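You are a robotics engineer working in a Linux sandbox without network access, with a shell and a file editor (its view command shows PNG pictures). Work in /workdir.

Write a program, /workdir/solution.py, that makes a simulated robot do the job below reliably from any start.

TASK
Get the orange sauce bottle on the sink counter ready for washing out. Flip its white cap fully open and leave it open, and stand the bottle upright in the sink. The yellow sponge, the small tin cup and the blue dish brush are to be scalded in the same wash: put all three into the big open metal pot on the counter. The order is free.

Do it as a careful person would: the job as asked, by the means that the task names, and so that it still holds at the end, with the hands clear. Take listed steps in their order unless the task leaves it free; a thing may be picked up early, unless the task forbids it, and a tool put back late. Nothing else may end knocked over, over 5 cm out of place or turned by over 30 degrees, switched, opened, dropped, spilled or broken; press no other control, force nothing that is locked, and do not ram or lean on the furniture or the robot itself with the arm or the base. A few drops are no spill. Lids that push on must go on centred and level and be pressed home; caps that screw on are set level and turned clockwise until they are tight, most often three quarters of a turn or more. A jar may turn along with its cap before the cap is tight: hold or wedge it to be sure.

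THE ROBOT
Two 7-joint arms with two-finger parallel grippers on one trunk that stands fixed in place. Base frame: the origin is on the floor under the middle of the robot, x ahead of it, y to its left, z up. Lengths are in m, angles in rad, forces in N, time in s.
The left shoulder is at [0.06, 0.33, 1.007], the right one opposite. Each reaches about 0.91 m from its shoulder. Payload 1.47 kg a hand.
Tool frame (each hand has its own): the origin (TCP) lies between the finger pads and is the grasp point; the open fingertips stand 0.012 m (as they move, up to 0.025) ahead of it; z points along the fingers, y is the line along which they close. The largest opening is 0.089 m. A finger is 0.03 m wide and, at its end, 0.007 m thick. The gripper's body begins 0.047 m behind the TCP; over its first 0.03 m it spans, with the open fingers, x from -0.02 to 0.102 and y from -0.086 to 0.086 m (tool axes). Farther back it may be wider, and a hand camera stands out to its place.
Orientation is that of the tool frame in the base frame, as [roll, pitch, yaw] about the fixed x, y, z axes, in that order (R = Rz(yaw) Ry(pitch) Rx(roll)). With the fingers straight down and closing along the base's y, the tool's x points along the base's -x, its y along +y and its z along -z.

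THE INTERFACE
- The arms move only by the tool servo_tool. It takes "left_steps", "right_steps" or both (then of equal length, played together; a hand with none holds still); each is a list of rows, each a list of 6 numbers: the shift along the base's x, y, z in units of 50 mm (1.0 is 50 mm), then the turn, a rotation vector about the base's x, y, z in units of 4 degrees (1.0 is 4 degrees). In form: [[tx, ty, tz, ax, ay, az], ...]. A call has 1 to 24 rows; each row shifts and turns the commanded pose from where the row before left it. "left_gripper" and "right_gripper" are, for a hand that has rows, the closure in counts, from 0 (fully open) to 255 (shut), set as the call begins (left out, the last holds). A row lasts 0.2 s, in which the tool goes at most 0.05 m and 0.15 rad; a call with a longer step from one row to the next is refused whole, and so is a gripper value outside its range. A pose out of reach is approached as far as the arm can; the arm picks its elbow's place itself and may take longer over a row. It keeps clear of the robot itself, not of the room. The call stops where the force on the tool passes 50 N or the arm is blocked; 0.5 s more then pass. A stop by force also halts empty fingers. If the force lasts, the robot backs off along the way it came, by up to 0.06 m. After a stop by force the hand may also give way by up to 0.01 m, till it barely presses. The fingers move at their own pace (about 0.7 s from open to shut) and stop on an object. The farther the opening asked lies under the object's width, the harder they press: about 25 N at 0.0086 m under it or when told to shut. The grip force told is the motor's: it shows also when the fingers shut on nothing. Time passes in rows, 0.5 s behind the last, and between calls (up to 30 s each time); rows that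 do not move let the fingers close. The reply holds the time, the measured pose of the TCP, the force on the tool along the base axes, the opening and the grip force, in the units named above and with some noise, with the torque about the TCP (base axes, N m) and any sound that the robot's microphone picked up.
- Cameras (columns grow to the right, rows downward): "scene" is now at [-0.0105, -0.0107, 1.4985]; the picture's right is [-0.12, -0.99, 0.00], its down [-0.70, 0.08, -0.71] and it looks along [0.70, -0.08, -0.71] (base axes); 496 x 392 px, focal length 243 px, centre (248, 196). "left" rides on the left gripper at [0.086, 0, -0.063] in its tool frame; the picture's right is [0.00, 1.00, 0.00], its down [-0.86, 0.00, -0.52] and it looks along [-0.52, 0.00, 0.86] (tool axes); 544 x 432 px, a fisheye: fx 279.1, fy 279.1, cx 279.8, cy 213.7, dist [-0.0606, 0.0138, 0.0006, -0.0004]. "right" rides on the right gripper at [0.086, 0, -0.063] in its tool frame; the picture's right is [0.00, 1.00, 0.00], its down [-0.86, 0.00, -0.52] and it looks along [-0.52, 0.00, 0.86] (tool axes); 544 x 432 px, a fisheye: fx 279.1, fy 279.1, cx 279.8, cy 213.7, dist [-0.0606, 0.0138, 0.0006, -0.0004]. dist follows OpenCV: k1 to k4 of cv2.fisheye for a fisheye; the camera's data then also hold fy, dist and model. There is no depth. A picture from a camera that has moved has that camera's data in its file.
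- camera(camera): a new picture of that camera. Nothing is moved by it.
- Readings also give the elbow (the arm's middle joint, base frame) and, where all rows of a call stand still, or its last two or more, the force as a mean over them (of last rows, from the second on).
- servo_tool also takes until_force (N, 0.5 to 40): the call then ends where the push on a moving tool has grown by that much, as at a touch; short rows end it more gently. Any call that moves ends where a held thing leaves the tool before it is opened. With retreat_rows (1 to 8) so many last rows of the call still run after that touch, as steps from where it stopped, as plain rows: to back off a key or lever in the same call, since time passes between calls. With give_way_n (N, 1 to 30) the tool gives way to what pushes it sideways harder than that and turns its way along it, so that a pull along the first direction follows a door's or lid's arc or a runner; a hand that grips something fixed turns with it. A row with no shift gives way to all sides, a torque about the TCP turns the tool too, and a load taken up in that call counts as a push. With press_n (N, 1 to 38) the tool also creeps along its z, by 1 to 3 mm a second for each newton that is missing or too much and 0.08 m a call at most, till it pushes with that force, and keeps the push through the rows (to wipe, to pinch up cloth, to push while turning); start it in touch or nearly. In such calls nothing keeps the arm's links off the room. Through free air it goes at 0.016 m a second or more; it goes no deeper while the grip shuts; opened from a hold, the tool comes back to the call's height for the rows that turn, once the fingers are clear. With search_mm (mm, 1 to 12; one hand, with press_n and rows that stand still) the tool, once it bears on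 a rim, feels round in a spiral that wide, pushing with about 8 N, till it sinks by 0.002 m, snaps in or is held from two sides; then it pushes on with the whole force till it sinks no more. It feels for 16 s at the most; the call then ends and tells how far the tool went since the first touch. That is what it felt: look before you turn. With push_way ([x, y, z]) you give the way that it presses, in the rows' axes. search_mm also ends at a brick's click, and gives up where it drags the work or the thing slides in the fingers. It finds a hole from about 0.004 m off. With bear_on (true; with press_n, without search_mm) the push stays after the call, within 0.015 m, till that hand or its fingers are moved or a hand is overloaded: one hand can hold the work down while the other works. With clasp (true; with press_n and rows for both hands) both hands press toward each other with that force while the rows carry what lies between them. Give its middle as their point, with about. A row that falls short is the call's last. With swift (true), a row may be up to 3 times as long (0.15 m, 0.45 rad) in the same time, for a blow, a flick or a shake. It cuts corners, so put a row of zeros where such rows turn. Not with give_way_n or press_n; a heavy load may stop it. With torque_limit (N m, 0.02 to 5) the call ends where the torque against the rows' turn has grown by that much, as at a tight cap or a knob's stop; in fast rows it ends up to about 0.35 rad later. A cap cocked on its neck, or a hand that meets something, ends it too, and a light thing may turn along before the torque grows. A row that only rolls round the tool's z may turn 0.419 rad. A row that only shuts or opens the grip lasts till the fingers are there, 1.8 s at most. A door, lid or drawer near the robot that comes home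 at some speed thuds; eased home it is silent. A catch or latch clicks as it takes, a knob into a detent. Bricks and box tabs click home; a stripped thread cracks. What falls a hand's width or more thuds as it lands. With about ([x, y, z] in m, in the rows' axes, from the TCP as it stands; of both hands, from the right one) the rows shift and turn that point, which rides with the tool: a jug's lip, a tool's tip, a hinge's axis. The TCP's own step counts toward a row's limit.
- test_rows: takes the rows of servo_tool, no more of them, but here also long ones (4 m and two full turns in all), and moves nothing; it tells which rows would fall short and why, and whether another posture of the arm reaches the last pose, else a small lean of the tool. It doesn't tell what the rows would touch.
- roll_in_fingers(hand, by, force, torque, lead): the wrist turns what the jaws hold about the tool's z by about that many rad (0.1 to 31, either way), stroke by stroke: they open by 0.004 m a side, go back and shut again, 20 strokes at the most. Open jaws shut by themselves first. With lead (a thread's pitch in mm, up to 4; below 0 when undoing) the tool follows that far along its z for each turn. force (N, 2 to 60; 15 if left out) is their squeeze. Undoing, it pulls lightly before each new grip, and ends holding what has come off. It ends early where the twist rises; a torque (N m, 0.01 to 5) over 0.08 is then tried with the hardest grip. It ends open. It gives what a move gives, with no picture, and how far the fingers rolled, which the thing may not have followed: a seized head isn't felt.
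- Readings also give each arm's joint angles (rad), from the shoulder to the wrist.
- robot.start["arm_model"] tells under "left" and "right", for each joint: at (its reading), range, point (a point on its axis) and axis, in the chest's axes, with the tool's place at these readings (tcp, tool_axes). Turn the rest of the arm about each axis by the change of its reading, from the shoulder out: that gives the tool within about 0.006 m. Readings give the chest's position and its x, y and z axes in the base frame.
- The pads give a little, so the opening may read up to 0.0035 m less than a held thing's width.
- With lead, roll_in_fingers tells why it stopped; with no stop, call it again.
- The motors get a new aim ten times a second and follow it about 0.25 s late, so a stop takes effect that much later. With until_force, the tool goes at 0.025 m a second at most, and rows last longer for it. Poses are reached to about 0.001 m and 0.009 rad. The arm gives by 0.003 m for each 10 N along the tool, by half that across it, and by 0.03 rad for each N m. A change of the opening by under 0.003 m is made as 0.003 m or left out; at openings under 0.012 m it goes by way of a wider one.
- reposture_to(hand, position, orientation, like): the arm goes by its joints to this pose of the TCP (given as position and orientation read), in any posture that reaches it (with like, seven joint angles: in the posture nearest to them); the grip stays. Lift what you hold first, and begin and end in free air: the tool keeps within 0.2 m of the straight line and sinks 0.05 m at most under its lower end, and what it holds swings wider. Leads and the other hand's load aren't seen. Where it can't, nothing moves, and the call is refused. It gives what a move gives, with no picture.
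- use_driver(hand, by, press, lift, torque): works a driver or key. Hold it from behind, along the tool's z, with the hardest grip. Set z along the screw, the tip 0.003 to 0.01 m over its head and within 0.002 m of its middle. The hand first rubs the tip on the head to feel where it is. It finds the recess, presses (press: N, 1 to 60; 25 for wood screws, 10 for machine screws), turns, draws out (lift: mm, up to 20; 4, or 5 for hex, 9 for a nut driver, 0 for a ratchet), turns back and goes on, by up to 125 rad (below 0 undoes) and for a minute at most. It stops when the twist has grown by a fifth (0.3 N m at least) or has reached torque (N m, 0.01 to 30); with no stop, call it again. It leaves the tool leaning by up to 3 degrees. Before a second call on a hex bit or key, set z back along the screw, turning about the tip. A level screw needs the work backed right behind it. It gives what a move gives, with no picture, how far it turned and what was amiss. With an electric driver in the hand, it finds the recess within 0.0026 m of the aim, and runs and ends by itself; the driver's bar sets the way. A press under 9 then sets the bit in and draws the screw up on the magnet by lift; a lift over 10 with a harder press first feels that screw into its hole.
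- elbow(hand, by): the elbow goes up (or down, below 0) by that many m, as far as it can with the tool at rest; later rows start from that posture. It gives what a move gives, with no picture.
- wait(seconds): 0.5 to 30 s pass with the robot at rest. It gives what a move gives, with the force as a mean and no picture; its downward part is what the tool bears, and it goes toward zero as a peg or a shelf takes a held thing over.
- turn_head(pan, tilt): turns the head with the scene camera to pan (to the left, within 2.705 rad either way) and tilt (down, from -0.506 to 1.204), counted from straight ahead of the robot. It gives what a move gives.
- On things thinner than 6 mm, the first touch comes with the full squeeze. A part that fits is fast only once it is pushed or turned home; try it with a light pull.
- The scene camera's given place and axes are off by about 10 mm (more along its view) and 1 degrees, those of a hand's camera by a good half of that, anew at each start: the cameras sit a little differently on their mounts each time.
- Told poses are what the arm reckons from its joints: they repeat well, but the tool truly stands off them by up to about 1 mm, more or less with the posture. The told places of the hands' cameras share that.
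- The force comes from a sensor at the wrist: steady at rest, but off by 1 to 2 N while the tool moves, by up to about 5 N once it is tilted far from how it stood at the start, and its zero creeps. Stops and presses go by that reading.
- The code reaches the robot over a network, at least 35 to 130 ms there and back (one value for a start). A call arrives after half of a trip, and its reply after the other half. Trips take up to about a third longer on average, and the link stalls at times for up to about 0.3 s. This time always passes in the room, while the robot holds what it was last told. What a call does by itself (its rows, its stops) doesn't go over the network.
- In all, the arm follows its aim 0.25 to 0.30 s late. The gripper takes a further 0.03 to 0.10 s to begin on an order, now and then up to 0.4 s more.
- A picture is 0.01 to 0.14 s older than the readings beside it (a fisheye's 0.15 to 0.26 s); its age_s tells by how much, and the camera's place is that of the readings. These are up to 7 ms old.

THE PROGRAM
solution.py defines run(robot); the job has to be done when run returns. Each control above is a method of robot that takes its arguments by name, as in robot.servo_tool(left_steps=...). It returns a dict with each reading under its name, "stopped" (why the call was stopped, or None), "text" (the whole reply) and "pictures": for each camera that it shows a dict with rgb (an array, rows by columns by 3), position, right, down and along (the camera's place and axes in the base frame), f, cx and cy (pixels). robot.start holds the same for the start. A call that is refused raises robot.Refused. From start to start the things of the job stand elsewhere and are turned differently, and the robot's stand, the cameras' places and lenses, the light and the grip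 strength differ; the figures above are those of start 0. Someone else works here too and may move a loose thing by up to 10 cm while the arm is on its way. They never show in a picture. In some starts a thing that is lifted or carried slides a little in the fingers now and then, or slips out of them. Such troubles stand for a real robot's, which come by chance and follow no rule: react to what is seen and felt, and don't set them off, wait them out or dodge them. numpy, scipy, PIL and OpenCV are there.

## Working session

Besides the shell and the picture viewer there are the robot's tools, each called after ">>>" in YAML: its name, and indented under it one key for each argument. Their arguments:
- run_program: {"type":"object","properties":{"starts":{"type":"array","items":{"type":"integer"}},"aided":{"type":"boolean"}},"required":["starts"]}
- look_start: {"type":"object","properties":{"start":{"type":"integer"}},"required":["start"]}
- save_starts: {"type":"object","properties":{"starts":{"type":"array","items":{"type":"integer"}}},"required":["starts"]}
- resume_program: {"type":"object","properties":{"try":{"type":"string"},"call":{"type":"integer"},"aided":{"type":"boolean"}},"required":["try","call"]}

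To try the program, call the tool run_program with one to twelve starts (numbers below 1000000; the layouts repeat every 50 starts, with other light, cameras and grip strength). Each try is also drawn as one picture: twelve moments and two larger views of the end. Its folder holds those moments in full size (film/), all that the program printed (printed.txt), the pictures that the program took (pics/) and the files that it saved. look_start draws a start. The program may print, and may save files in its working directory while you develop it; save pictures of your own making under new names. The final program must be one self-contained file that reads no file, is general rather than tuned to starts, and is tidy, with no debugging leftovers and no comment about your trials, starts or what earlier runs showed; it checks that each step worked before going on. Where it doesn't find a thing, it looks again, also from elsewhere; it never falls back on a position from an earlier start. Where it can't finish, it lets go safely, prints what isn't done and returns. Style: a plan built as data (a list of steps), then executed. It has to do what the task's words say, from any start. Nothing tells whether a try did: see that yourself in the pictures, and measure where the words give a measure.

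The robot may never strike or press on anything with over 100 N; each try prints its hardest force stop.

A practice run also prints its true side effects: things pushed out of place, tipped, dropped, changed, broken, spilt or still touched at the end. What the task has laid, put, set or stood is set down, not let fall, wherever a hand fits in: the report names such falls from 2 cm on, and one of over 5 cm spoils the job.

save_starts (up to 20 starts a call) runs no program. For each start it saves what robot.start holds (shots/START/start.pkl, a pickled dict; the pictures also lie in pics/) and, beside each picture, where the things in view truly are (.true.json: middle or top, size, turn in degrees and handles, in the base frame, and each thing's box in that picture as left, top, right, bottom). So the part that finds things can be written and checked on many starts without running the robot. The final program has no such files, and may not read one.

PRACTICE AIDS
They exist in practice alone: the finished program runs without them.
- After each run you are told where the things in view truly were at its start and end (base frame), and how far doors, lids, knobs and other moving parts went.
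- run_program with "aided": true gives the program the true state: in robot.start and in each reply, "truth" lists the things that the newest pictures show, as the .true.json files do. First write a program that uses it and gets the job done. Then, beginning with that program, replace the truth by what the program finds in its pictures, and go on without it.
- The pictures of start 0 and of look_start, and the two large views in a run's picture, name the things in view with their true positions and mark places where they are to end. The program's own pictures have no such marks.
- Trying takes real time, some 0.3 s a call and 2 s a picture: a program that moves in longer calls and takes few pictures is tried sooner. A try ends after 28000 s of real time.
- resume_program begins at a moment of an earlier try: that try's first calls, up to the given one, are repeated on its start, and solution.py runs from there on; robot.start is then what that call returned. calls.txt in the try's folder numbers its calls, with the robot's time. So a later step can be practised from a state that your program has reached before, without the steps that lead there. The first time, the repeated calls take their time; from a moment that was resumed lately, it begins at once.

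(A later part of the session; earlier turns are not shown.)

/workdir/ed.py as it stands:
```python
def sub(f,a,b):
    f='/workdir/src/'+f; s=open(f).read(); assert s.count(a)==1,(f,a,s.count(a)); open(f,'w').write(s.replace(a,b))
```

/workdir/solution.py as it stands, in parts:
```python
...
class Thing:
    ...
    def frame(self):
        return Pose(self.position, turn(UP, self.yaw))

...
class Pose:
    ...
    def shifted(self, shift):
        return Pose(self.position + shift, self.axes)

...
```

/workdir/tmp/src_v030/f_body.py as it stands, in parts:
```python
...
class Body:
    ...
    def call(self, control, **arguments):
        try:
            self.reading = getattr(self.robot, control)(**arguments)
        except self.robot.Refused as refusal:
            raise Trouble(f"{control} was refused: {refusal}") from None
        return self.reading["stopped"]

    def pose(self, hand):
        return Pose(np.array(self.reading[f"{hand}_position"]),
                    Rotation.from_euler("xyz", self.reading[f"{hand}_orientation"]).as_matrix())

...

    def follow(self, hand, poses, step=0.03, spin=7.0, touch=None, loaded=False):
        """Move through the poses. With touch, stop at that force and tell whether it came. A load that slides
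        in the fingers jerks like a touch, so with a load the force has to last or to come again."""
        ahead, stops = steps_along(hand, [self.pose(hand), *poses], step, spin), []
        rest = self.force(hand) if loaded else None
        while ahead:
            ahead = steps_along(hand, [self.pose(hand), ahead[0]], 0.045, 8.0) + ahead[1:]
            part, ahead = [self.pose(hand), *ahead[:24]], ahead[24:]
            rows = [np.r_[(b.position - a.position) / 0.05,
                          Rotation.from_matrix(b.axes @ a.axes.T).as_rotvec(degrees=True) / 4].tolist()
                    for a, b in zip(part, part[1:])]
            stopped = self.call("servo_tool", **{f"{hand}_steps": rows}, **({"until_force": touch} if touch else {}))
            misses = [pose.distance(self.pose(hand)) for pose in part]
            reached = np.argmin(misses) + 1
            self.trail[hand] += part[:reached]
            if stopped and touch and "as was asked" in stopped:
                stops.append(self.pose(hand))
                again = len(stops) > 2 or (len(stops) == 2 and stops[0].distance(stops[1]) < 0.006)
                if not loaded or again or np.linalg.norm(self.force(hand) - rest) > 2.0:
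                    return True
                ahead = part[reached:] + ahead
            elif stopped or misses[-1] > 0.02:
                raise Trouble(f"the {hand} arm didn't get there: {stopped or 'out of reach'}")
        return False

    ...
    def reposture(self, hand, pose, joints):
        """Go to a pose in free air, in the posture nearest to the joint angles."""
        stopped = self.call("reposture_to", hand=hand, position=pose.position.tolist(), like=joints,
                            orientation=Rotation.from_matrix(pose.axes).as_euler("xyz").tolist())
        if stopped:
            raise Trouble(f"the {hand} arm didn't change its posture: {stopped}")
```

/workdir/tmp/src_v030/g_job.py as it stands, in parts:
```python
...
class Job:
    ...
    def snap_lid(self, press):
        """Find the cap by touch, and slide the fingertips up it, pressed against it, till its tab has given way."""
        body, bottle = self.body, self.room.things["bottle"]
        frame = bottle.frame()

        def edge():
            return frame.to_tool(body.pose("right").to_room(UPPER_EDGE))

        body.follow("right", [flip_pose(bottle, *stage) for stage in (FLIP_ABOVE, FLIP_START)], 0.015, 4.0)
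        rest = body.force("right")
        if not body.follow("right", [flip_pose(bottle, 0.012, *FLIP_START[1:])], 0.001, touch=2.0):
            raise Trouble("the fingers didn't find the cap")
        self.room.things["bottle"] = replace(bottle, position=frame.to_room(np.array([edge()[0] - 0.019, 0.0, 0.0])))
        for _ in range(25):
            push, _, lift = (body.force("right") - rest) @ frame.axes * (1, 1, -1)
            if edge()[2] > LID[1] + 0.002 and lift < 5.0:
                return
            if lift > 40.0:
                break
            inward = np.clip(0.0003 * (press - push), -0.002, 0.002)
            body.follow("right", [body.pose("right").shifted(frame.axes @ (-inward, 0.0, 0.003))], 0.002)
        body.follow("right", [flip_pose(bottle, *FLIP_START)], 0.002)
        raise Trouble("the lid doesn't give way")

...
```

```bash
cd /workdir && python3 - <<'E'
from ed import sub
sub('f_body.py','''        """Go to a pose in free air, in the posture nearest to the joint angles."""
        stopped = self.call("reposture_to", hand=hand, position=pose.position.tolist(), like=joints,
                            orientation=Rotation.from_matrix(pose.axes).as_euler("xyz").tolist())
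        if stopped:
''','''        """Go to a pose in free air, in the posture nearest to the joint angles. If the robot finds no way there,
        it is asked to search again."""
        for tries_left in reversed(range(4)):
            try:
                stopped = self.call("reposture_to", hand=hand, position=pose.position.tolist(), like=joints,
                                    orientation=Rotation.from_matrix(pose.axes).as_euler("xyz").tolist())
                break
            except Trouble:
                if not tries_left:
                    raise
        if stopped:
''')
sub('f_body.py','touch=None, loaded=False):','touch=None, loaded=False, slack=0.02):')
sub('f_body.py','elif stopped or misses[-1] > 0.02:','elif stopped or misses[-1] > slack:')
sub('g_job.py','''            body.follow("right", [body.pose("right").shifted(frame.axes @ (-inward, 0.0, 0.003))], 0.002)
''','''            higher = body.pose("right").shifted(frame.axes @ (-inward, 0.0, 0.003))
            body.follow("right", [higher], 0.002, slack=0.06)   # the hand springs ahead when the lid snaps
''')
E
./build.sh final && awk 'length > 120' solution.py; grep -n "SLIP\|pickle\|log(\|open(\|truth\|sleep" solution.py; diff tmp/solution_v030.py solution.py; md5sum solution.py; cp solution.py tmp/solution_v034.py
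```

```text
1661 solution.py
1179c1179
<     def follow(self, hand, poses, step=0.03, spin=7.0, touch=None, loaded=False):
---
>     def follow(self, hand, poses, step=0.03, spin=7.0, touch=None, loaded=False, slack=0.02):
1200c1200
<             elif stopped or misses[-1] > 0.02:
---
>             elif stopped or misses[-1] > slack:
1215,1217c1215,1224
<         """Go to a pose in free air, in the posture nearest to the joint angles."""
<         stopped = self.call("reposture_to", hand=hand, position=pose.position.tolist(), like=joints,
<                             orientation=Rotation.from_matrix(pose.axes).as_euler("xyz").tolist())
---
>         """Go to a pose in free air, in the posture nearest to the joint angles. If the robot finds no way there,
>         it is asked to search again."""
>         for tries_left in reversed(range(4)):
>             try:
>                 stopped = self.call("reposture_to", hand=hand, position=pose.position.tolist(), like=joints,
>                                     orientation=Rotation.from_matrix(pose.axes).as_euler("xyz").tolist())
>                 break
>             except Trouble:
>                 if not tries_left:
>                     raise
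1555c1562,1563
<             body.follow("right", [body.pose("right").shifted(frame.axes @ (-inward, 0.0, 0.003))], 0.002)
---
>             higher = body.pose("right").shifted(frame.axes @ (-inward, 0.0, 0.003))
>             body.follow("right", [higher], 0.002, slack=0.06)   # the hand springs ahead when the lid snaps
9a37fd15fa217e642bb9a391934eb8c7  solution.py
```

>>> run_program:
  starts: [9049,9132,9246,9301,9407,9515,9623,9728,9834,9939,10042,10148]
  aided: false

```text
start 9049: the program ran to its end; ended at 685 s after 378 calls; force stops 0; side effects: none; picture: runs/034_start9049/film.png
truly, at the start (base frame, m): 
truly, at the end (base frame, m): burger sauce bottle flip lid middle [0.773, -0.17, 0.908], turned to 150.0 degrees (shut 0.0, open 150.0); burger sauce bottle middle [0.734, -0.177, 0.802], turned -80.0 degrees; stock pot middle [0.776, 0.185, 0.92], turned -50.0 degrees; dish brush middle [0.767, 0.191, 0.928], turned -34.0 degrees
truly, parts that move: burger sauce bottle flip lid turns from 0 (shut) to 150 (open) degrees: -0 at the start, -0 to 150 on the way, 150 at the end; kitchen tap turns from 0 (shut) to 180 (open) degrees: -0 at the start, -0 to -0 on the way, -0 at the end; tap spout turns from -45 (shut) to 45 (open) degrees: 0 at the start, 0 to 0 on the way, 0 at the end
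Trouble in the step 'put the brush into the pot': the brush isn't where it was
Trouble in the step 'flip the cap fully open': the bottle has slipped

start 9132: the program ran to its end; ended at 513 s after 271 calls; force stops 0; side effects: none; picture: runs/034_start9132/film.png
truly, at the start (base frame, m): 
truly, at the end (base frame, m): burger sauce bottle flip lid middle [0.768, -0.161, 0.907], turned to 150.0 degrees (shut 0.0, open 150.0); burger sauce bottle middle [0.73, -0.173, 0.802], turned -72.0 degrees; stock pot middle [0.777, 0.185, 0.92], turned -50.0 degrees
truly, parts that move: burger sauce bottle flip lid turns from 0 (shut) to 150 (open) degrees: -0 at the start, -0 to 150 on the way, 150 at the end; kitchen tap turns from 0 (shut) to 180 (open) degrees: -0 at the start, -0 to -0 on the way, -0 at the end; tap spout turns from -45 (shut) to 45 (open) degrees: 0 at the start, 0 to 0 on the way, 0 at the end

start 9246: the program ran to its end; ended at 531 s after 276 calls; force stops 0; side effects: none; picture: runs/034_start9246/film.png
truly, at the start (base frame, m): 
truly, at the end (base frame, m): burger sauce bottle flip lid middle [0.773, -0.166, 0.908], turned to 150.0 degrees (shut 0.0, open 150.0); burger sauce bottle middle [0.734, -0.173, 0.802], turned -80.0 degrees; stock pot middle [0.777, 0.185, 0.92], turned -50.0 degrees
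truly, parts that move: burger sauce bottle flip lid turns from 0 (shut) to 150 (open) degrees: -0 at the start, -0 to 150 on the way, 150 at the end; kitchen tap turns from 0 (shut) to 180 (open) degrees: -0 at the start, -0 to -0 on the way, -0 at the end; tap spout turns from -45 (shut) to 45 (open) degrees: 0 at the start, 0 to 0 on the way, 0 at the end

start 9301: the program ran to its end; ended at 509 s after 273 calls; force stops 0; side effects: none; picture: runs/034_start9301/film.png
truly, at the start (base frame, m): 
truly, at the end (base frame, m): burger sauce bottle flip lid middle [0.772, -0.168, 0.908], turned to 150.0 degrees (shut 0.0, open 150.0); burger sauce bottle middle [0.733, -0.174, 0.802], turned -82.0 degrees; stock pot middle [0.777, 0.185, 0.92], turned -50.0 degrees
truly, parts that move: burger sauce bottle flip lid turns from 0 (shut) to 150 (open) degrees: -0 at the start, -0 to 150 on the way, 150 at the end; kitchen tap turns from 0 (shut) to 180 (open) degrees: -0 at the start, -0 to -0 on the way, -0 at the end; tap spout turns from -45 (shut) to 45 (open) degrees: 0 at the start, 0 to 0 on the way, 0 at the end

start 9407: the program ran to its end; ended at 485 s after 271 calls; force stops 0; side effects: none; picture: runs/034_start9407/film.png
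truly, at the start (base frame, m): 
truly, at the end (base frame, m): burger sauce bottle flip lid middle [0.671, -0.315, 0.908], turned to 150.0 degrees (shut 0.0, open 150.0); burger sauce bottle middle [0.632, -0.324, 0.802], turned -77.0 degrees; stock pot middle [0.677, 0.035, 0.92], turned -50.0 degrees; dish brush middle [0.678, 0.039, 0.9], turned 11.0 degrees; printed tea towel middle [0.564, 0.4, 0.831], its own corners [[0.464, 0.242, 0.831], [0.472, 0.243, 0.833], [0.447, 0.54, 0.833], [0.447, 0.539, 0.831]], 52% lying open; tap spout middle [0.7, -0.538, 1.177], turned to 0.0 degrees (shut -45.0, open 45.0); kitchen tap middle [0.7, -0.512, 1.04], turned to -0.0 degrees (shut 0.0, open 180.0)
truly, parts that move: burger sauce bottle flip lid turns from 0 (shut) to 150 (open) degrees: -0 at the start, -0 to 150 on the way, 150 at the end; tap spout turns from -45 (shut) to 45 (open) degrees: 0 at the start, 0 to 0 on the way, 0 at the end; kitchen tap turns from 0 (shut) to 180 (open) degrees: -0 at the start, -0 to -0 on the way, -0 at the end

start 9515: the program ran to its end; ended at 673 s after 345 calls; force stops 0; side effects: none; picture: runs/034_start9515/film.png
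truly, at the start (base frame, m): 
truly, at the end (base frame, m): burger sauce bottle flip lid middle [0.722, -0.216, 0.908], turned to 150.0 degrees (shut 0.0, open 150.0); burger sauce bottle middle [0.683, -0.223, 0.802], turned -81.0 degrees; stock pot middle [0.727, 0.135, 0.92], turned -50.0 degrees; dish brush middle [0.728, 0.138, 0.905], turned 19.0 degrees; printed tea towel middle [0.614, 0.5, 0.831], its own corners [[0.514, 0.342, 0.831], [0.522, 0.343, 0.833], [0.497, 0.64, 0.833], [0.497, 0.639, 0.831]], 52% lying open; tap spout middle [0.75, -0.438, 1.177], turned to 0.0 degrees (shut -45.0, open 45.0); kitchen tap middle [0.75, -0.412, 1.04], turned to -0.0 degrees (shut 0.0, open 180.0)
truly, parts that move: burger sauce bottle flip lid turns from 0 (shut) to 150 (open) degrees: -0 at the start, -0 to 150 on the way, 150 at the end; tap spout turns from -45 (shut) to 45 (open) degrees: 0 at the start, 0 to 0 on the way, 0 at the end; kitchen tap turns from 0 (shut) to 180 (open) degrees: -0 at the start, -0 to -0 on the way, -0 at the end
Trouble in the step 'put the brush into the pot': the load didn't come to rest where it should

start 9623: the program ran to its end; ended at 529 s after 281 calls; force stops 0; side effects: none; picture: runs/034_start9623/film.png
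truly, at the start (base frame, m): 
truly, at the end (base frame, m): burger sauce bottle flip lid middle [0.62, -0.217, 0.908], turned to 150.0 degrees (shut 0.0, open 150.0); burger sauce bottle middle [0.582, -0.226, 0.802], turned -78.0 degrees; stock pot middle [0.627, 0.135, 0.92], turned -50.0 degrees; dish brush middle [0.627, 0.137, 0.905], turned 59.0 degrees; tap spout middle [0.65, -0.438, 1.177], turned to 0.0 degrees (shut -45.0, open 45.0); kitchen tap middle [0.65, -0.412, 1.04], turned to -0.0 degrees (shut 0.0, open 180.0); printed tea towel middle [0.514, 0.5, 0.831], its own corners [[0.414, 0.342, 0.831], [0.422, 0.343, 0.833], [0.397, 0.64, 0.833], [0.397, 0.639, 0.831]], 52% lying open
truly, parts that move: burger sauce bottle flip lid turns from 0 (shut) to 150 (open) degrees: -0 at the start, -0 to 150 on the way, 150 at the end; tap spout turns from -45 (shut) to 45 (open) degrees: 0 at the start, 0 to 0 on the way, 0 at the end; kitchen tap turns from 0 (shut) to 180 (open) degrees: -0 at the start, -0 to -0 on the way, -0 at the end

start 9728: the program ran to its end; ended at 656 s after 347 calls; force stops 0; side effects: none; picture: runs/034_start9728/film.png
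truly, at the start (base frame, m): 
truly, at the end (base frame, m): burger sauce bottle flip lid middle [0.671, -0.312, 0.908], turned to 150.0 degrees (shut 0.0, open 150.0); burger sauce bottle middle [0.633, -0.324, 0.802], turned -73.0 degrees; stock pot middle [0.677, 0.035, 0.92], turned -50.0 degrees; printed tea towel middle [0.564, 0.4, 0.831], its own corners [[0.464, 0.242, 0.831], [0.472, 0.243, 0.833], [0.447, 0.54, 0.833], [0.447, 0.539, 0.831]], 52% lying open; tap spout middle [0.7, -0.538, 1.177], turned to 0.0 degrees (shut -45.0, open 45.0); kitchen tap middle [0.7, -0.512, 1.04], turned to -0.0 degrees (shut 0.0, open 180.0)
truly, parts that move: burger sauce bottle flip lid turns from 0 (shut) to 150 (open) degrees: -0 at the start, -0 to 150 on the way, 150 at the end; tap spout turns from -45 (shut) to 45 (open) degrees: 0 at the start, 0 to 0 on the way, 0 at the end; kitchen tap turns from 0 (shut) to 180 (open) degrees: -0 at the start, -0 to -0 on the way, -0 at the end
Trouble in the step 'put the brush into the pot': the left arm didn't get there: stopped in row 10 (left hand): the held thing left the tool; the commanded pose is now the measured one

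start 9834: the program ran to its end; ended at 507 s after 268 calls; force stops 0; side effects: none; picture: runs/034_start9834/film.png
truly, at the start (base frame, m): 
truly, at the end (base frame, m): burger sauce bottle flip lid middle [0.72, -0.316, 0.908], turned to 150.0 degrees (shut 0.0, open 150.0); burger sauce bottle middle [0.682, -0.325, 0.802], turned -78.0 degrees; stock pot middle [0.727, 0.035, 0.92], turned -50.0 degrees; dish brush middle [0.729, 0.034, 0.903], turned 5.0 degrees; printed tea towel middle [0.614, 0.4, 0.831], its own corners [[0.514, 0.242, 0.831], [0.522, 0.243, 0.833], [0.497, 0.54, 0.833], [0.497, 0.539, 0.831]], 52% lying open
truly, parts that move: burger sauce bottle flip lid turns from 0 (shut) to 150 (open) degrees: -0 at the start, -0 to 150 on the way, 150 at the end; kitchen tap turns from 0 (shut) to 180 (open) degrees: -0 at the start, -0 to -0 on the way, -0 at the end; tap spout turns from -45 (shut) to 45 (open) degrees: 0 at the start, 0 to 0 on the way, 0 at the end

start 9939: the program ran to its end; ended at 541 s after 286 calls; force stops 0; side effects: none; picture: runs/034_start9939/film.png
truly, at the start (base frame, m): 
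truly, at the end (base frame, m): burger sauce bottle flip lid middle [0.671, -0.214, 0.908], turned to 150.0 degrees (shut 0.0, open 150.0); burger sauce bottle middle [0.633, -0.225, 0.802], turned -75.0 degrees; stock pot middle [0.677, 0.135, 0.92], turned -50.0 degrees; dish brush middle [0.678, 0.137, 0.899], turned 10.0 degrees; tap spout middle [0.7, -0.438, 1.177], turned to 0.0 degrees (shut -45.0, open 45.0); printed tea towel middle [0.564, 0.5, 0.831], its own corners [[0.464, 0.342, 0.831], [0.472, 0.343, 0.833], [0.447, 0.64, 0.833], [0.447, 0.639, 0.831]], 52% lying open; kitchen tap middle [0.7, -0.412, 1.04], turned to -0.0 degrees (shut 0.0, open 180.0)
truly, parts that move: burger sauce bottle flip lid turns from 0 (shut) to 150 (open) degrees: -0 at the start, -0 to 150 on the way, 150 at the end; tap spout turns from -45 (shut) to 45 (open) degrees: 0 at the start, 0 to 0 on the way, 0 at the end; kitchen tap turns from 0 (shut) to 180 (open) degrees: -0 at the start, -0 to -0 on the way, -0 at the end

start 10042: the program ran to its end; ended at 610 s after 327 calls; force stops 0; side effects: none; picture: runs/034_start10042/film.png
truly, at the start (base frame, m): 
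truly, at the end (base frame, m): burger sauce bottle flip lid middle [0.771, -0.165, 0.908], turned to 150.0 degrees (shut 0.0, open 150.0); burger sauce bottle middle [0.733, -0.175, 0.802], turned -76.0 degrees; stock pot middle [0.777, 0.185, 0.92], turned -50.0 degrees
truly, parts that move: burger sauce bottle flip lid turns from 0 (shut) to 150 (open) degrees: -0 at the start, -0 to 150 on the way, 150 at the end; kitchen tap turns from 0 (shut) to 180 (open) degrees: -0 at the start, -0 to -0 on the way, -0 at the end; tap spout turns from -45 (shut) to 45 (open) degrees: 0 at the start, 0 to 0 on the way, 0 at the end
Trouble in the step 'put the cup into the pot': the cup isn't where it was

start 10148: the program ran to its end; ended at 682 s after 344 calls; force stops 0; side effects: none; picture: runs/034_start10148/film.png
truly, at the start (base frame, m): 
truly, at the end (base frame, m): burger sauce bottle flip lid middle [0.72, -0.213, 0.908], turned to 150.0 degrees (shut 0.0, open 150.0); burger sauce bottle middle [0.682, -0.224, 0.802], turned -74.0 degrees; stock pot middle [0.727, 0.135, 0.92], turned -50.0 degrees; dish brush middle [0.726, 0.142, 0.902], turned 13.0 degrees; printed tea towel middle [0.614, 0.5, 0.831], its own corners [[0.514, 0.342, 0.831], [0.522, 0.343, 0.833], [0.497, 0.64, 0.833], [0.497, 0.639, 0.831]], 52% lying open; tap spout middle [0.75, -0.438, 1.177], turned to 0.0 degrees (shut -45.0, open 45.0); kitchen tap middle [0.75, -0.412, 1.04], turned to -0.0 degrees (shut 0.0, open 180.0)
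truly, parts that move: burger sauce bottle flip lid turns from 0 (shut) to 150 (open) degrees: -0 at the start, -0 to 150 on the way, 150 at the end; tap spout turns from -45 (shut) to 45 (open) degrees: 0 at the start, 0 to 0 on the way, 0 at the end; kitchen tap turns from 0 (shut) to 180 (open) degrees: -0 at the start, -0 to -0 on the way, -0 at the end
Trouble in the step 'put the brush into the pot': the load didn't come to rest where it should
```

```bash
cd /workdir && md5sum solution.py && cat tmp/ends.py && cat tmp/sh2.py && rm -f tmp/a.png; python3 tmp/ends.py '034*'; ls -la tmp/a.png; ls -d */034* 2>/dev/null
```

```text
9a37fd15fa217e642bb9a391934eb8c7  solution.py
import sys,glob,json,cv2,numpy as np
sys.path.insert(0,'/workdir')
from geo import save,tile
ims=[]
for pat in sys.argv[1:]:
  for r in sorted(glob.glob('runs/'+pat)):
    J=sorted(glob.glob(r+'/pics/*_left.json')+glob.glob(r+'/pics/*_right.json'),key=lambda p:int(p.split('/')[-1].split('_')[0]))
    J=[j for j in J if '.true' not in j]
    def load(j): return (255*(cv2.imread(j[:-5]+'.png')[...,::-1]/255.)**0.6).astype(np.uint8)
    best=None
    for j in J:
        if 'left' not in j: continue
        im=cv2.imread(j[:-5]+'.png'); d=json.load(open(j)); p=np.array(d['position'])
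        hsv=cv2.cvtColor(im,cv2.COLOR_BGR2HSV)
        blue=((abs(hsv[...,0].astype(int)-111)<9)&(hsv[...,1]>110))[100:330,150:400].mean()
        if 0.5<p[0]<0.85 and -0.1<p[1]<0.28 and p[2]>1.1 and blue>0.004: best=j
    for j in (best,J[-1]):
        if j is None: print('no pot view',r); ims.append(np.zeros((200,220,3),np.uint8)); continue
        im=cv2.resize(load(j)[0:400,60:500],(220,200),interpolation=cv2.INTER_AREA)
        cv2.putText(im,r.split('_')[-1]+' '+j.split('/')[-1][:-5],(4,16),0,0.5,(0,255,0),1); ims.append(im)
save('tmp/a.png',tile(ims,6))
import sys,glob,cv2,numpy as np
sys.path.insert(0,'/workdir')
from geo import save,tile
ims=[]
for a in sys.argv[1:]:
    r,rng=a.split(':'); lo,hi=map(int,rng.split('-'))
    for p in sorted(glob.glob(f'runs/{r}/pics/*.png')):
        n=int(p.split('/')[-1].split('_')[0])
        if lo<=n<=hi:
            im=(255*(cv2.imread(p)[...,::-1]/255.)**0.65).astype(np.uint8)
            im=cv2.resize(im,(320,254),interpolation=cv2.INTER_AREA); cv2.putText(im,r[4:]+' '+p.split('/')[-1][:-4],(4,16),0,0.5,(0,255,0),1); ims.append(im)
print(len(ims)); save('tmp/a.png',tile(ims,4))
-rw-r--r-- 1 agent agent 1973173 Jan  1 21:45 tmp/a.png
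runs/034_start10042
runs/034_start10148
runs/034_start9049
runs/034_start9132
runs/034_start9246
runs/034_start9301
runs/034_start9407
runs/034_start9515
runs/034_start9623
runs/034_start9728
runs/034_start9834
runs/034_start9939
```

View /workdir/tmp/a.png

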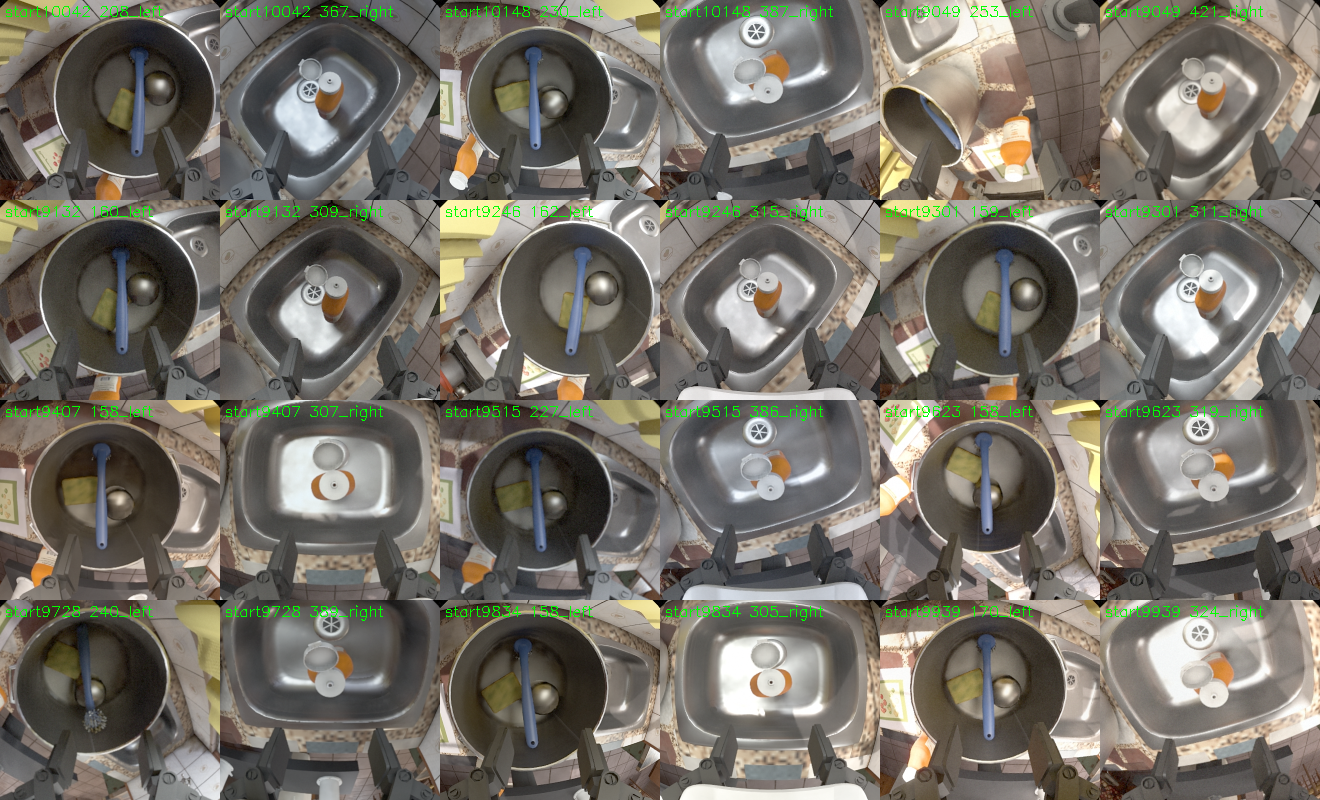

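```bash
cd /workdir && for s in 9049 9515 10148 9728 10042; do echo "== $s"; cat runs/034_start$s/printed.txt | tail -30; done; ls runs/034_start9049/pics/*.png | sed 's/.*\///' | tr '\n' ' '; rm -f tmp/a.png; python3 tmp/sh2.py 034_start9049:170-260
```

```text
== 9049
Trouble in the step 'put the brush into the pot': the brush isn't where it was
Trouble in the step 'flip the cap fully open': the bottle has slipped
== 9515
Trouble in the step 'put the brush into the pot': the load didn't come to rest where it should
== 10148
Trouble in the step 'put the brush into the pot': the load didn't come to rest where it should
== 9728
Trouble in the step 'put the brush into the pot': the left arm didn't get there: stopped in row 10 (left hand): the held thing left the tool; the commanded pose is now the measured one
== 10042
Trouble in the step 'put the cup into the pot': the cup isn't where it was
000_left.png 000_right.png 000_scene.png 008_left.png 012_left.png 015_left.png 020_left.png 024_left.png 030_right.png 034_right.png 038_right.png 042_right.png 051_right.png 054_right.png 064_right.png 078_left.png 082_left.png 093_left.png 104_left.png 109_left.png 112_left.png 123_left.png 132_left.png 137_left.png 140_left.png 148_left.png 151_left.png 155_left.png 159_left.png 163_left.png 168_right.png 171_right.png 175_right.png 178_right.png 185_left.png 188_left.png 198_left.png 207_left.png 210_left.png 213_left.png 217_left.png 221_left.png 224_left.png 242_left.png 245_left.png 249_left.png 253_left.png 256_left.png 262_right.png 265_right.png 268_right.png 271_right.png 277_left.png 280_left.png 283_left.png 288_left.png 291_left.png 315_left.png 318_left.png 380_right.png 383_right.png 386_right.png 391_right.png 394_right.png 415_right.png 418_right.png 421_right.png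 17
```

View /workdir/tmp/a.png

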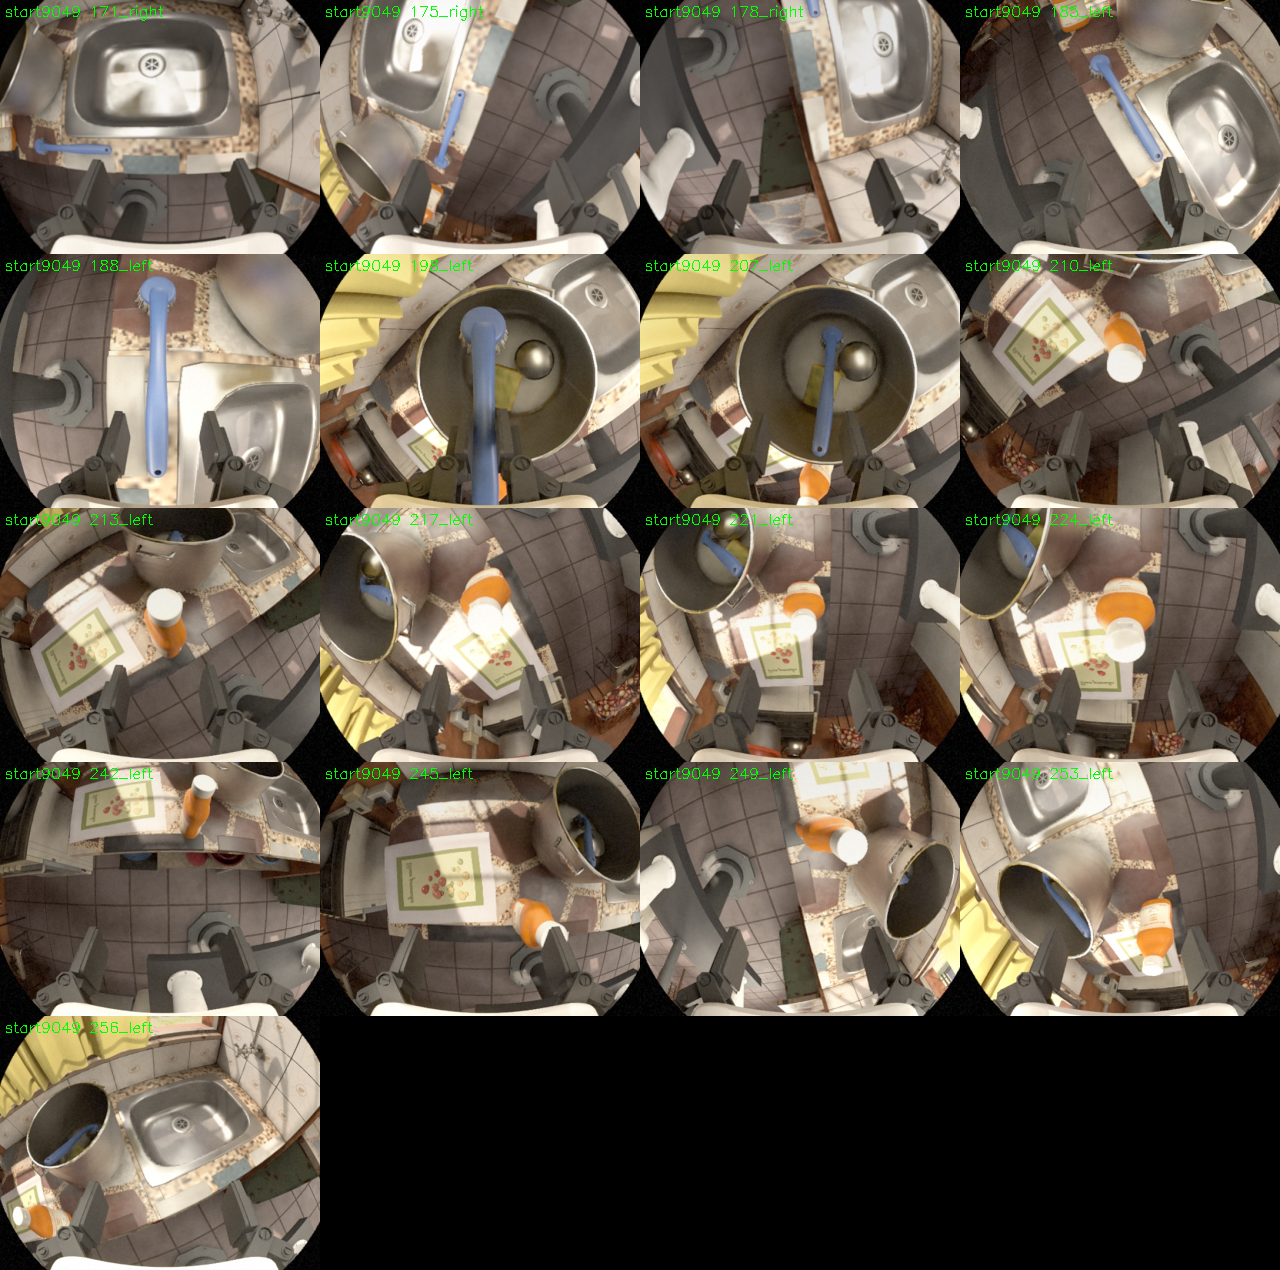

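```bash
cd /workdir && for s in 9515 10148 9728; do ls runs/034_start$s/pics/*.png | sed 's/.*\///' | tr '\n' ' '; echo; done; grep -n "come to rest" -B25 -A12 solution.py | sed -n 1,120p; rm -f tmp/a.png; python3 tmp/sh2.py 034_start9515:138-230
```

```text
000_left.png 000_right.png 000_scene.png 008_left.png 012_left.png 016_left.png 021_left.png 025_left.png 031_right.png 035_right.png 039_right.png 043_right.png 051_right.png 055_right.png 065_right.png 079_left.png 082_left.png 093_left.png 103_left.png 108_left.png 111_left.png 120_left.png 130_left.png 134_left.png 138_left.png 149_left.png 169_left.png 172_left.png 175_left.png 180_left.png 183_left.png 188_right.png 192_right.png 195_right.png 198_right.png 205_left.png 208_left.png 218_left.png 227_left.png 230_left.png 233_left.png 236_left.png 240_left.png 244_left.png 270_left.png 273_left.png 345_right.png 348_right.png 352_right.png 356_right.png 359_right.png 380_right.png 383_right.png 386_right.png 
000_left.png 000_right.png 000_scene.png 008_left.png 012_left.png 016_left.png 021_left.png 025_left.png 031_right.png 035_right.png 039_right.png 043_right.png 052_right.png 055_right.png 065_right.png 079_left.png 083_left.png 094_left.png 104_left.png 109_left.png 113_left.png 123_left.png 132_left.png 137_left.png 140_left.png 152_left.png 172_left.png 175_left.png 178_left.png 183_left.png 186_left.png 191_right.png 195_right.png 198_right.png 201_right.png 208_left.png 211_left.png 221_left.png 230_left.png 233_left.png 236_left.png 239_left.png 245_left.png 248_left.png 273_left.png 276_left.png 346_right.png 349_right.png 352_right.png 357_right.png 360_right.png 381_right.png 384_right.png 387_right.png 
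000_left.png 000_right.png 000_scene.png 009_left.png 012_left.png 016_left.png 021_left.png 025_left.png 031_right.png 035_right.png 039_right.png 043_right.png 051_right.png 055_right.png 065_right.png 079_left.png 082_left.png 093_left.png 103_left.png 108_left.png 111_left.png 122_left.png 131_left.png 136_left.png 139_left.png 156_left.png 159_left.png 162_left.png 167_left.png 170_left.png 176_right.png 179_right.png 182_right.png 186_right.png 193_right.png 196_right.png 205_right.png 218_left.png 221_left.png 231_left.png 240_left.png 243_left.png 246_left.png 250_left.png 254_left.png 257_left.png 279_left.png 283_left.png 347_right.png 350_right.png 353_right.png 357_right.png 360_right.png 383_right.png 386_right.png 389_right.png 
313-
314-def knob(x, z, radius):
315-    return np.vstack([ring(radius, z, 16), ring(0.6 * radius, z + 0.006, 8),
316-                      ring(0.6 * radius, z - 0.006, 8)]) + (x, 0, 0)
317-
318-
319-def lid(angle):
320-    """Lid and thumb tab, opened by an angle."""
321-    swing = turn((0, -1, 0), angle)
322-    return [(part - HINGE) @ swing.T + HINGE for part in (
323-        np.vstack([ring(CAP_RADIUS, z) for z in LID]), block((0.018, 0.0245), (-0.007, 0.007), (LID[0], 0.198)))]
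324-
325-
326-@dataclass
327-class Shape:
328-    parts: list             # convex pieces, standing on z = 0
329-    colour: str             # None for bare metal
330-    level: float            # height at which it is searched for
331-    size: float             # radius over which its colour is gathered
332-    turns: tuple            # first guesses of its turn, from the long axis of its colour
333-    posts: list             # x, y, radius and height of upright cylinders that cover it
334-    sure: float             # support from which it counts as found
335-
336-
337-CUP = np.vstack([ring(0.0398, 0), ring(0.0385, 0.047), ring(0.0357, 0.0535), ring(0.029, 0.0562)])
338:SHAPES = {  # each thing as it stands, and the other ways in which the cup may come to rest
339-    "sponge": Shape([block((-0.044, 0.044), (-0.030, 0.030), (0.0, 0.026))], "yellow", 0.015, 0.06, (0, 60, 120),
340-                    [(x, 0, 0.038, 0.03) for x in (-0.018, 0.018)], 0.30),
341-    "cup": Shape([CUP], None, 0.03, 0.04, (0,), [(0, 0, 0.04, 0.057)], 0.42),
342-    "cup, mouth up": Shape([(0, 0, 0.0562) - CUP], None, 0.03, 0.04, (0,), [(0, 0, 0.04, 0.057)], 0.42),
343-    "cup, on its side": Shape([(CUP - 0.028 * UP) @ turn((0, 1, 0), 91.6).T + 0.039 * UP], None, 0.039, 0.04,
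344-                              tuple(range(0, 360, 20)), [(0, 0, 0.049, 0.079)], 0.50),
345-    "brush": Shape([np.vstack([knob(-0.111, 0.006, 0.0114), knob(-0.027, 0.018, 0.011)]),
346-                    np.vstack([knob(-0.027, 0.018, 0.011), knob(0.032, 0.031, 0.0085)]),
347-                    np.vstack([knob(0.032, 0.031, 0.0085), knob(0.084, 0.031, 0.008)]),
348-                    knob(0.099, 0.030, 0.021)], "blue", 0.02, 0.25, (0, 180),
349-                   [(x, 0, 0.014, 0.04) for x in np.arange(-0.11, 0.08, 0.02)] + [(0.099, 0, 0.027, 0.04)], 0.30),
350-    "bottle": Shape([np.vstack([oval(0.0255, 0.0403, 0.004), oval(0.0253, 0.0402, 0.119), oval(0.0242, 0.0384, 0.135),
--
1390-        problem = f"the fingers met something on their way to the {name}"
1391-        if not touched or body.pose(hand).distance(grasp) < 0.006:
1392-            for squeeze in (grip.squeeze, 0.85 * grip.squeeze):
1393-                body.jaws(hand, squeeze)
1394-                if self.holds(hand, name):
1395-                    return empty
1396-            problem = f"the fingers missed the {name}"
1397-        body.jaws(hand, grip.opening)
1398-        body.retrace(hand, mark)
1399-        raise Trouble(problem)
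1400-
1401-    def holds(self, hand, name):
1402-        least, greatest = GRIPS[name].widths
1403-        return least < self.body.width(hand) < greatest and self.body.squeezes(hand)
1404-
1405-    def bears(self, hand, name, empty):
1406-        """Whether the thing hangs in the fingers. The bottle may slip down and stand with its cap still in them."""
1407-        return self.holds(hand, name) and (name != "bottle" or (empty - self.body.force(hand))[2] > BOTTLE_WEIGHT / 2)
1408-
1409-    def lower(self, hand, way, early):
1410-        """Follow the way down till the load is borne, which may be early by so much."""
1411-        body, bottom = self.body, way[-1]
1412-        touched = (body.follow(hand, [*way[:-1], bottom.shifted(0.012 * UP)], 0.005, touch=3.0, loaded=True)
1413-                   or body.follow(hand, [bottom.shifted(-0.012 * UP)], 0.002, touch=3.0))
1414-        if not touched or body.pose(hand).position[2] - bottom.position[2] > early:
1415:            raise Trouble("the load didn't come to rest where it should")
1416-
1417-    def let_go(self, hand, name, mark):
1418-        """Open the fingers and draw them back; out of the pot along the trail, which entered it at mark."""
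1419-        body = self.body
1420-        body.jaws(hand, GRIPS[name].opening)
1421-        if self.room.from_pot(body.pose(hand).position[None])[0] < 0.03:
1422-            body.retrace(hand, mark)
1423-        else:
1424-            body.follow(hand, [within_reach(hand, body.pose(hand).backed(HOVER))], 0.015)
1425-
1426-    def carry(self, hand, load, way, early=0.02):
1427-        """Take the thing, set it down at the end of the way and draw back; put it back if that fails."""
16
```

```bash
cd /workdir && sed -n 146,172p runs/034_start9515/calls.txt | cut -c1-330; ls runs/034_start9515
```

```text
146 321.6 s servo_tool
147 323.0 s servo_tool
148 324.1 s wait
149 324.2 s camera
150 328.9 s servo_tool
151 330.0 s wait
152 330.2 s camera
153 333.5 s servo_tool
154 334.4 s reposture_to
155 336.3 s servo_tool
156 337.4 s wait
157 337.5 s camera
158 340.5 s servo_tool
159 341.6 s wait
160 341.7 s camera
161 345.2 s servo_tool
162 346.3 s wait
163 346.4 s camera
164 352.2 s servo_tool
165 353.3 s wait
166 353.4 s camera
167 357.1 s servo_tool
168 358.3 s reposture_to
169 370.0 s servo_tool
170 374.3 s servo_tool
171 375.4 s wait
172 375.5 s camera
calls.txt
film
film.png
pics
printed.txt
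solution.py
```

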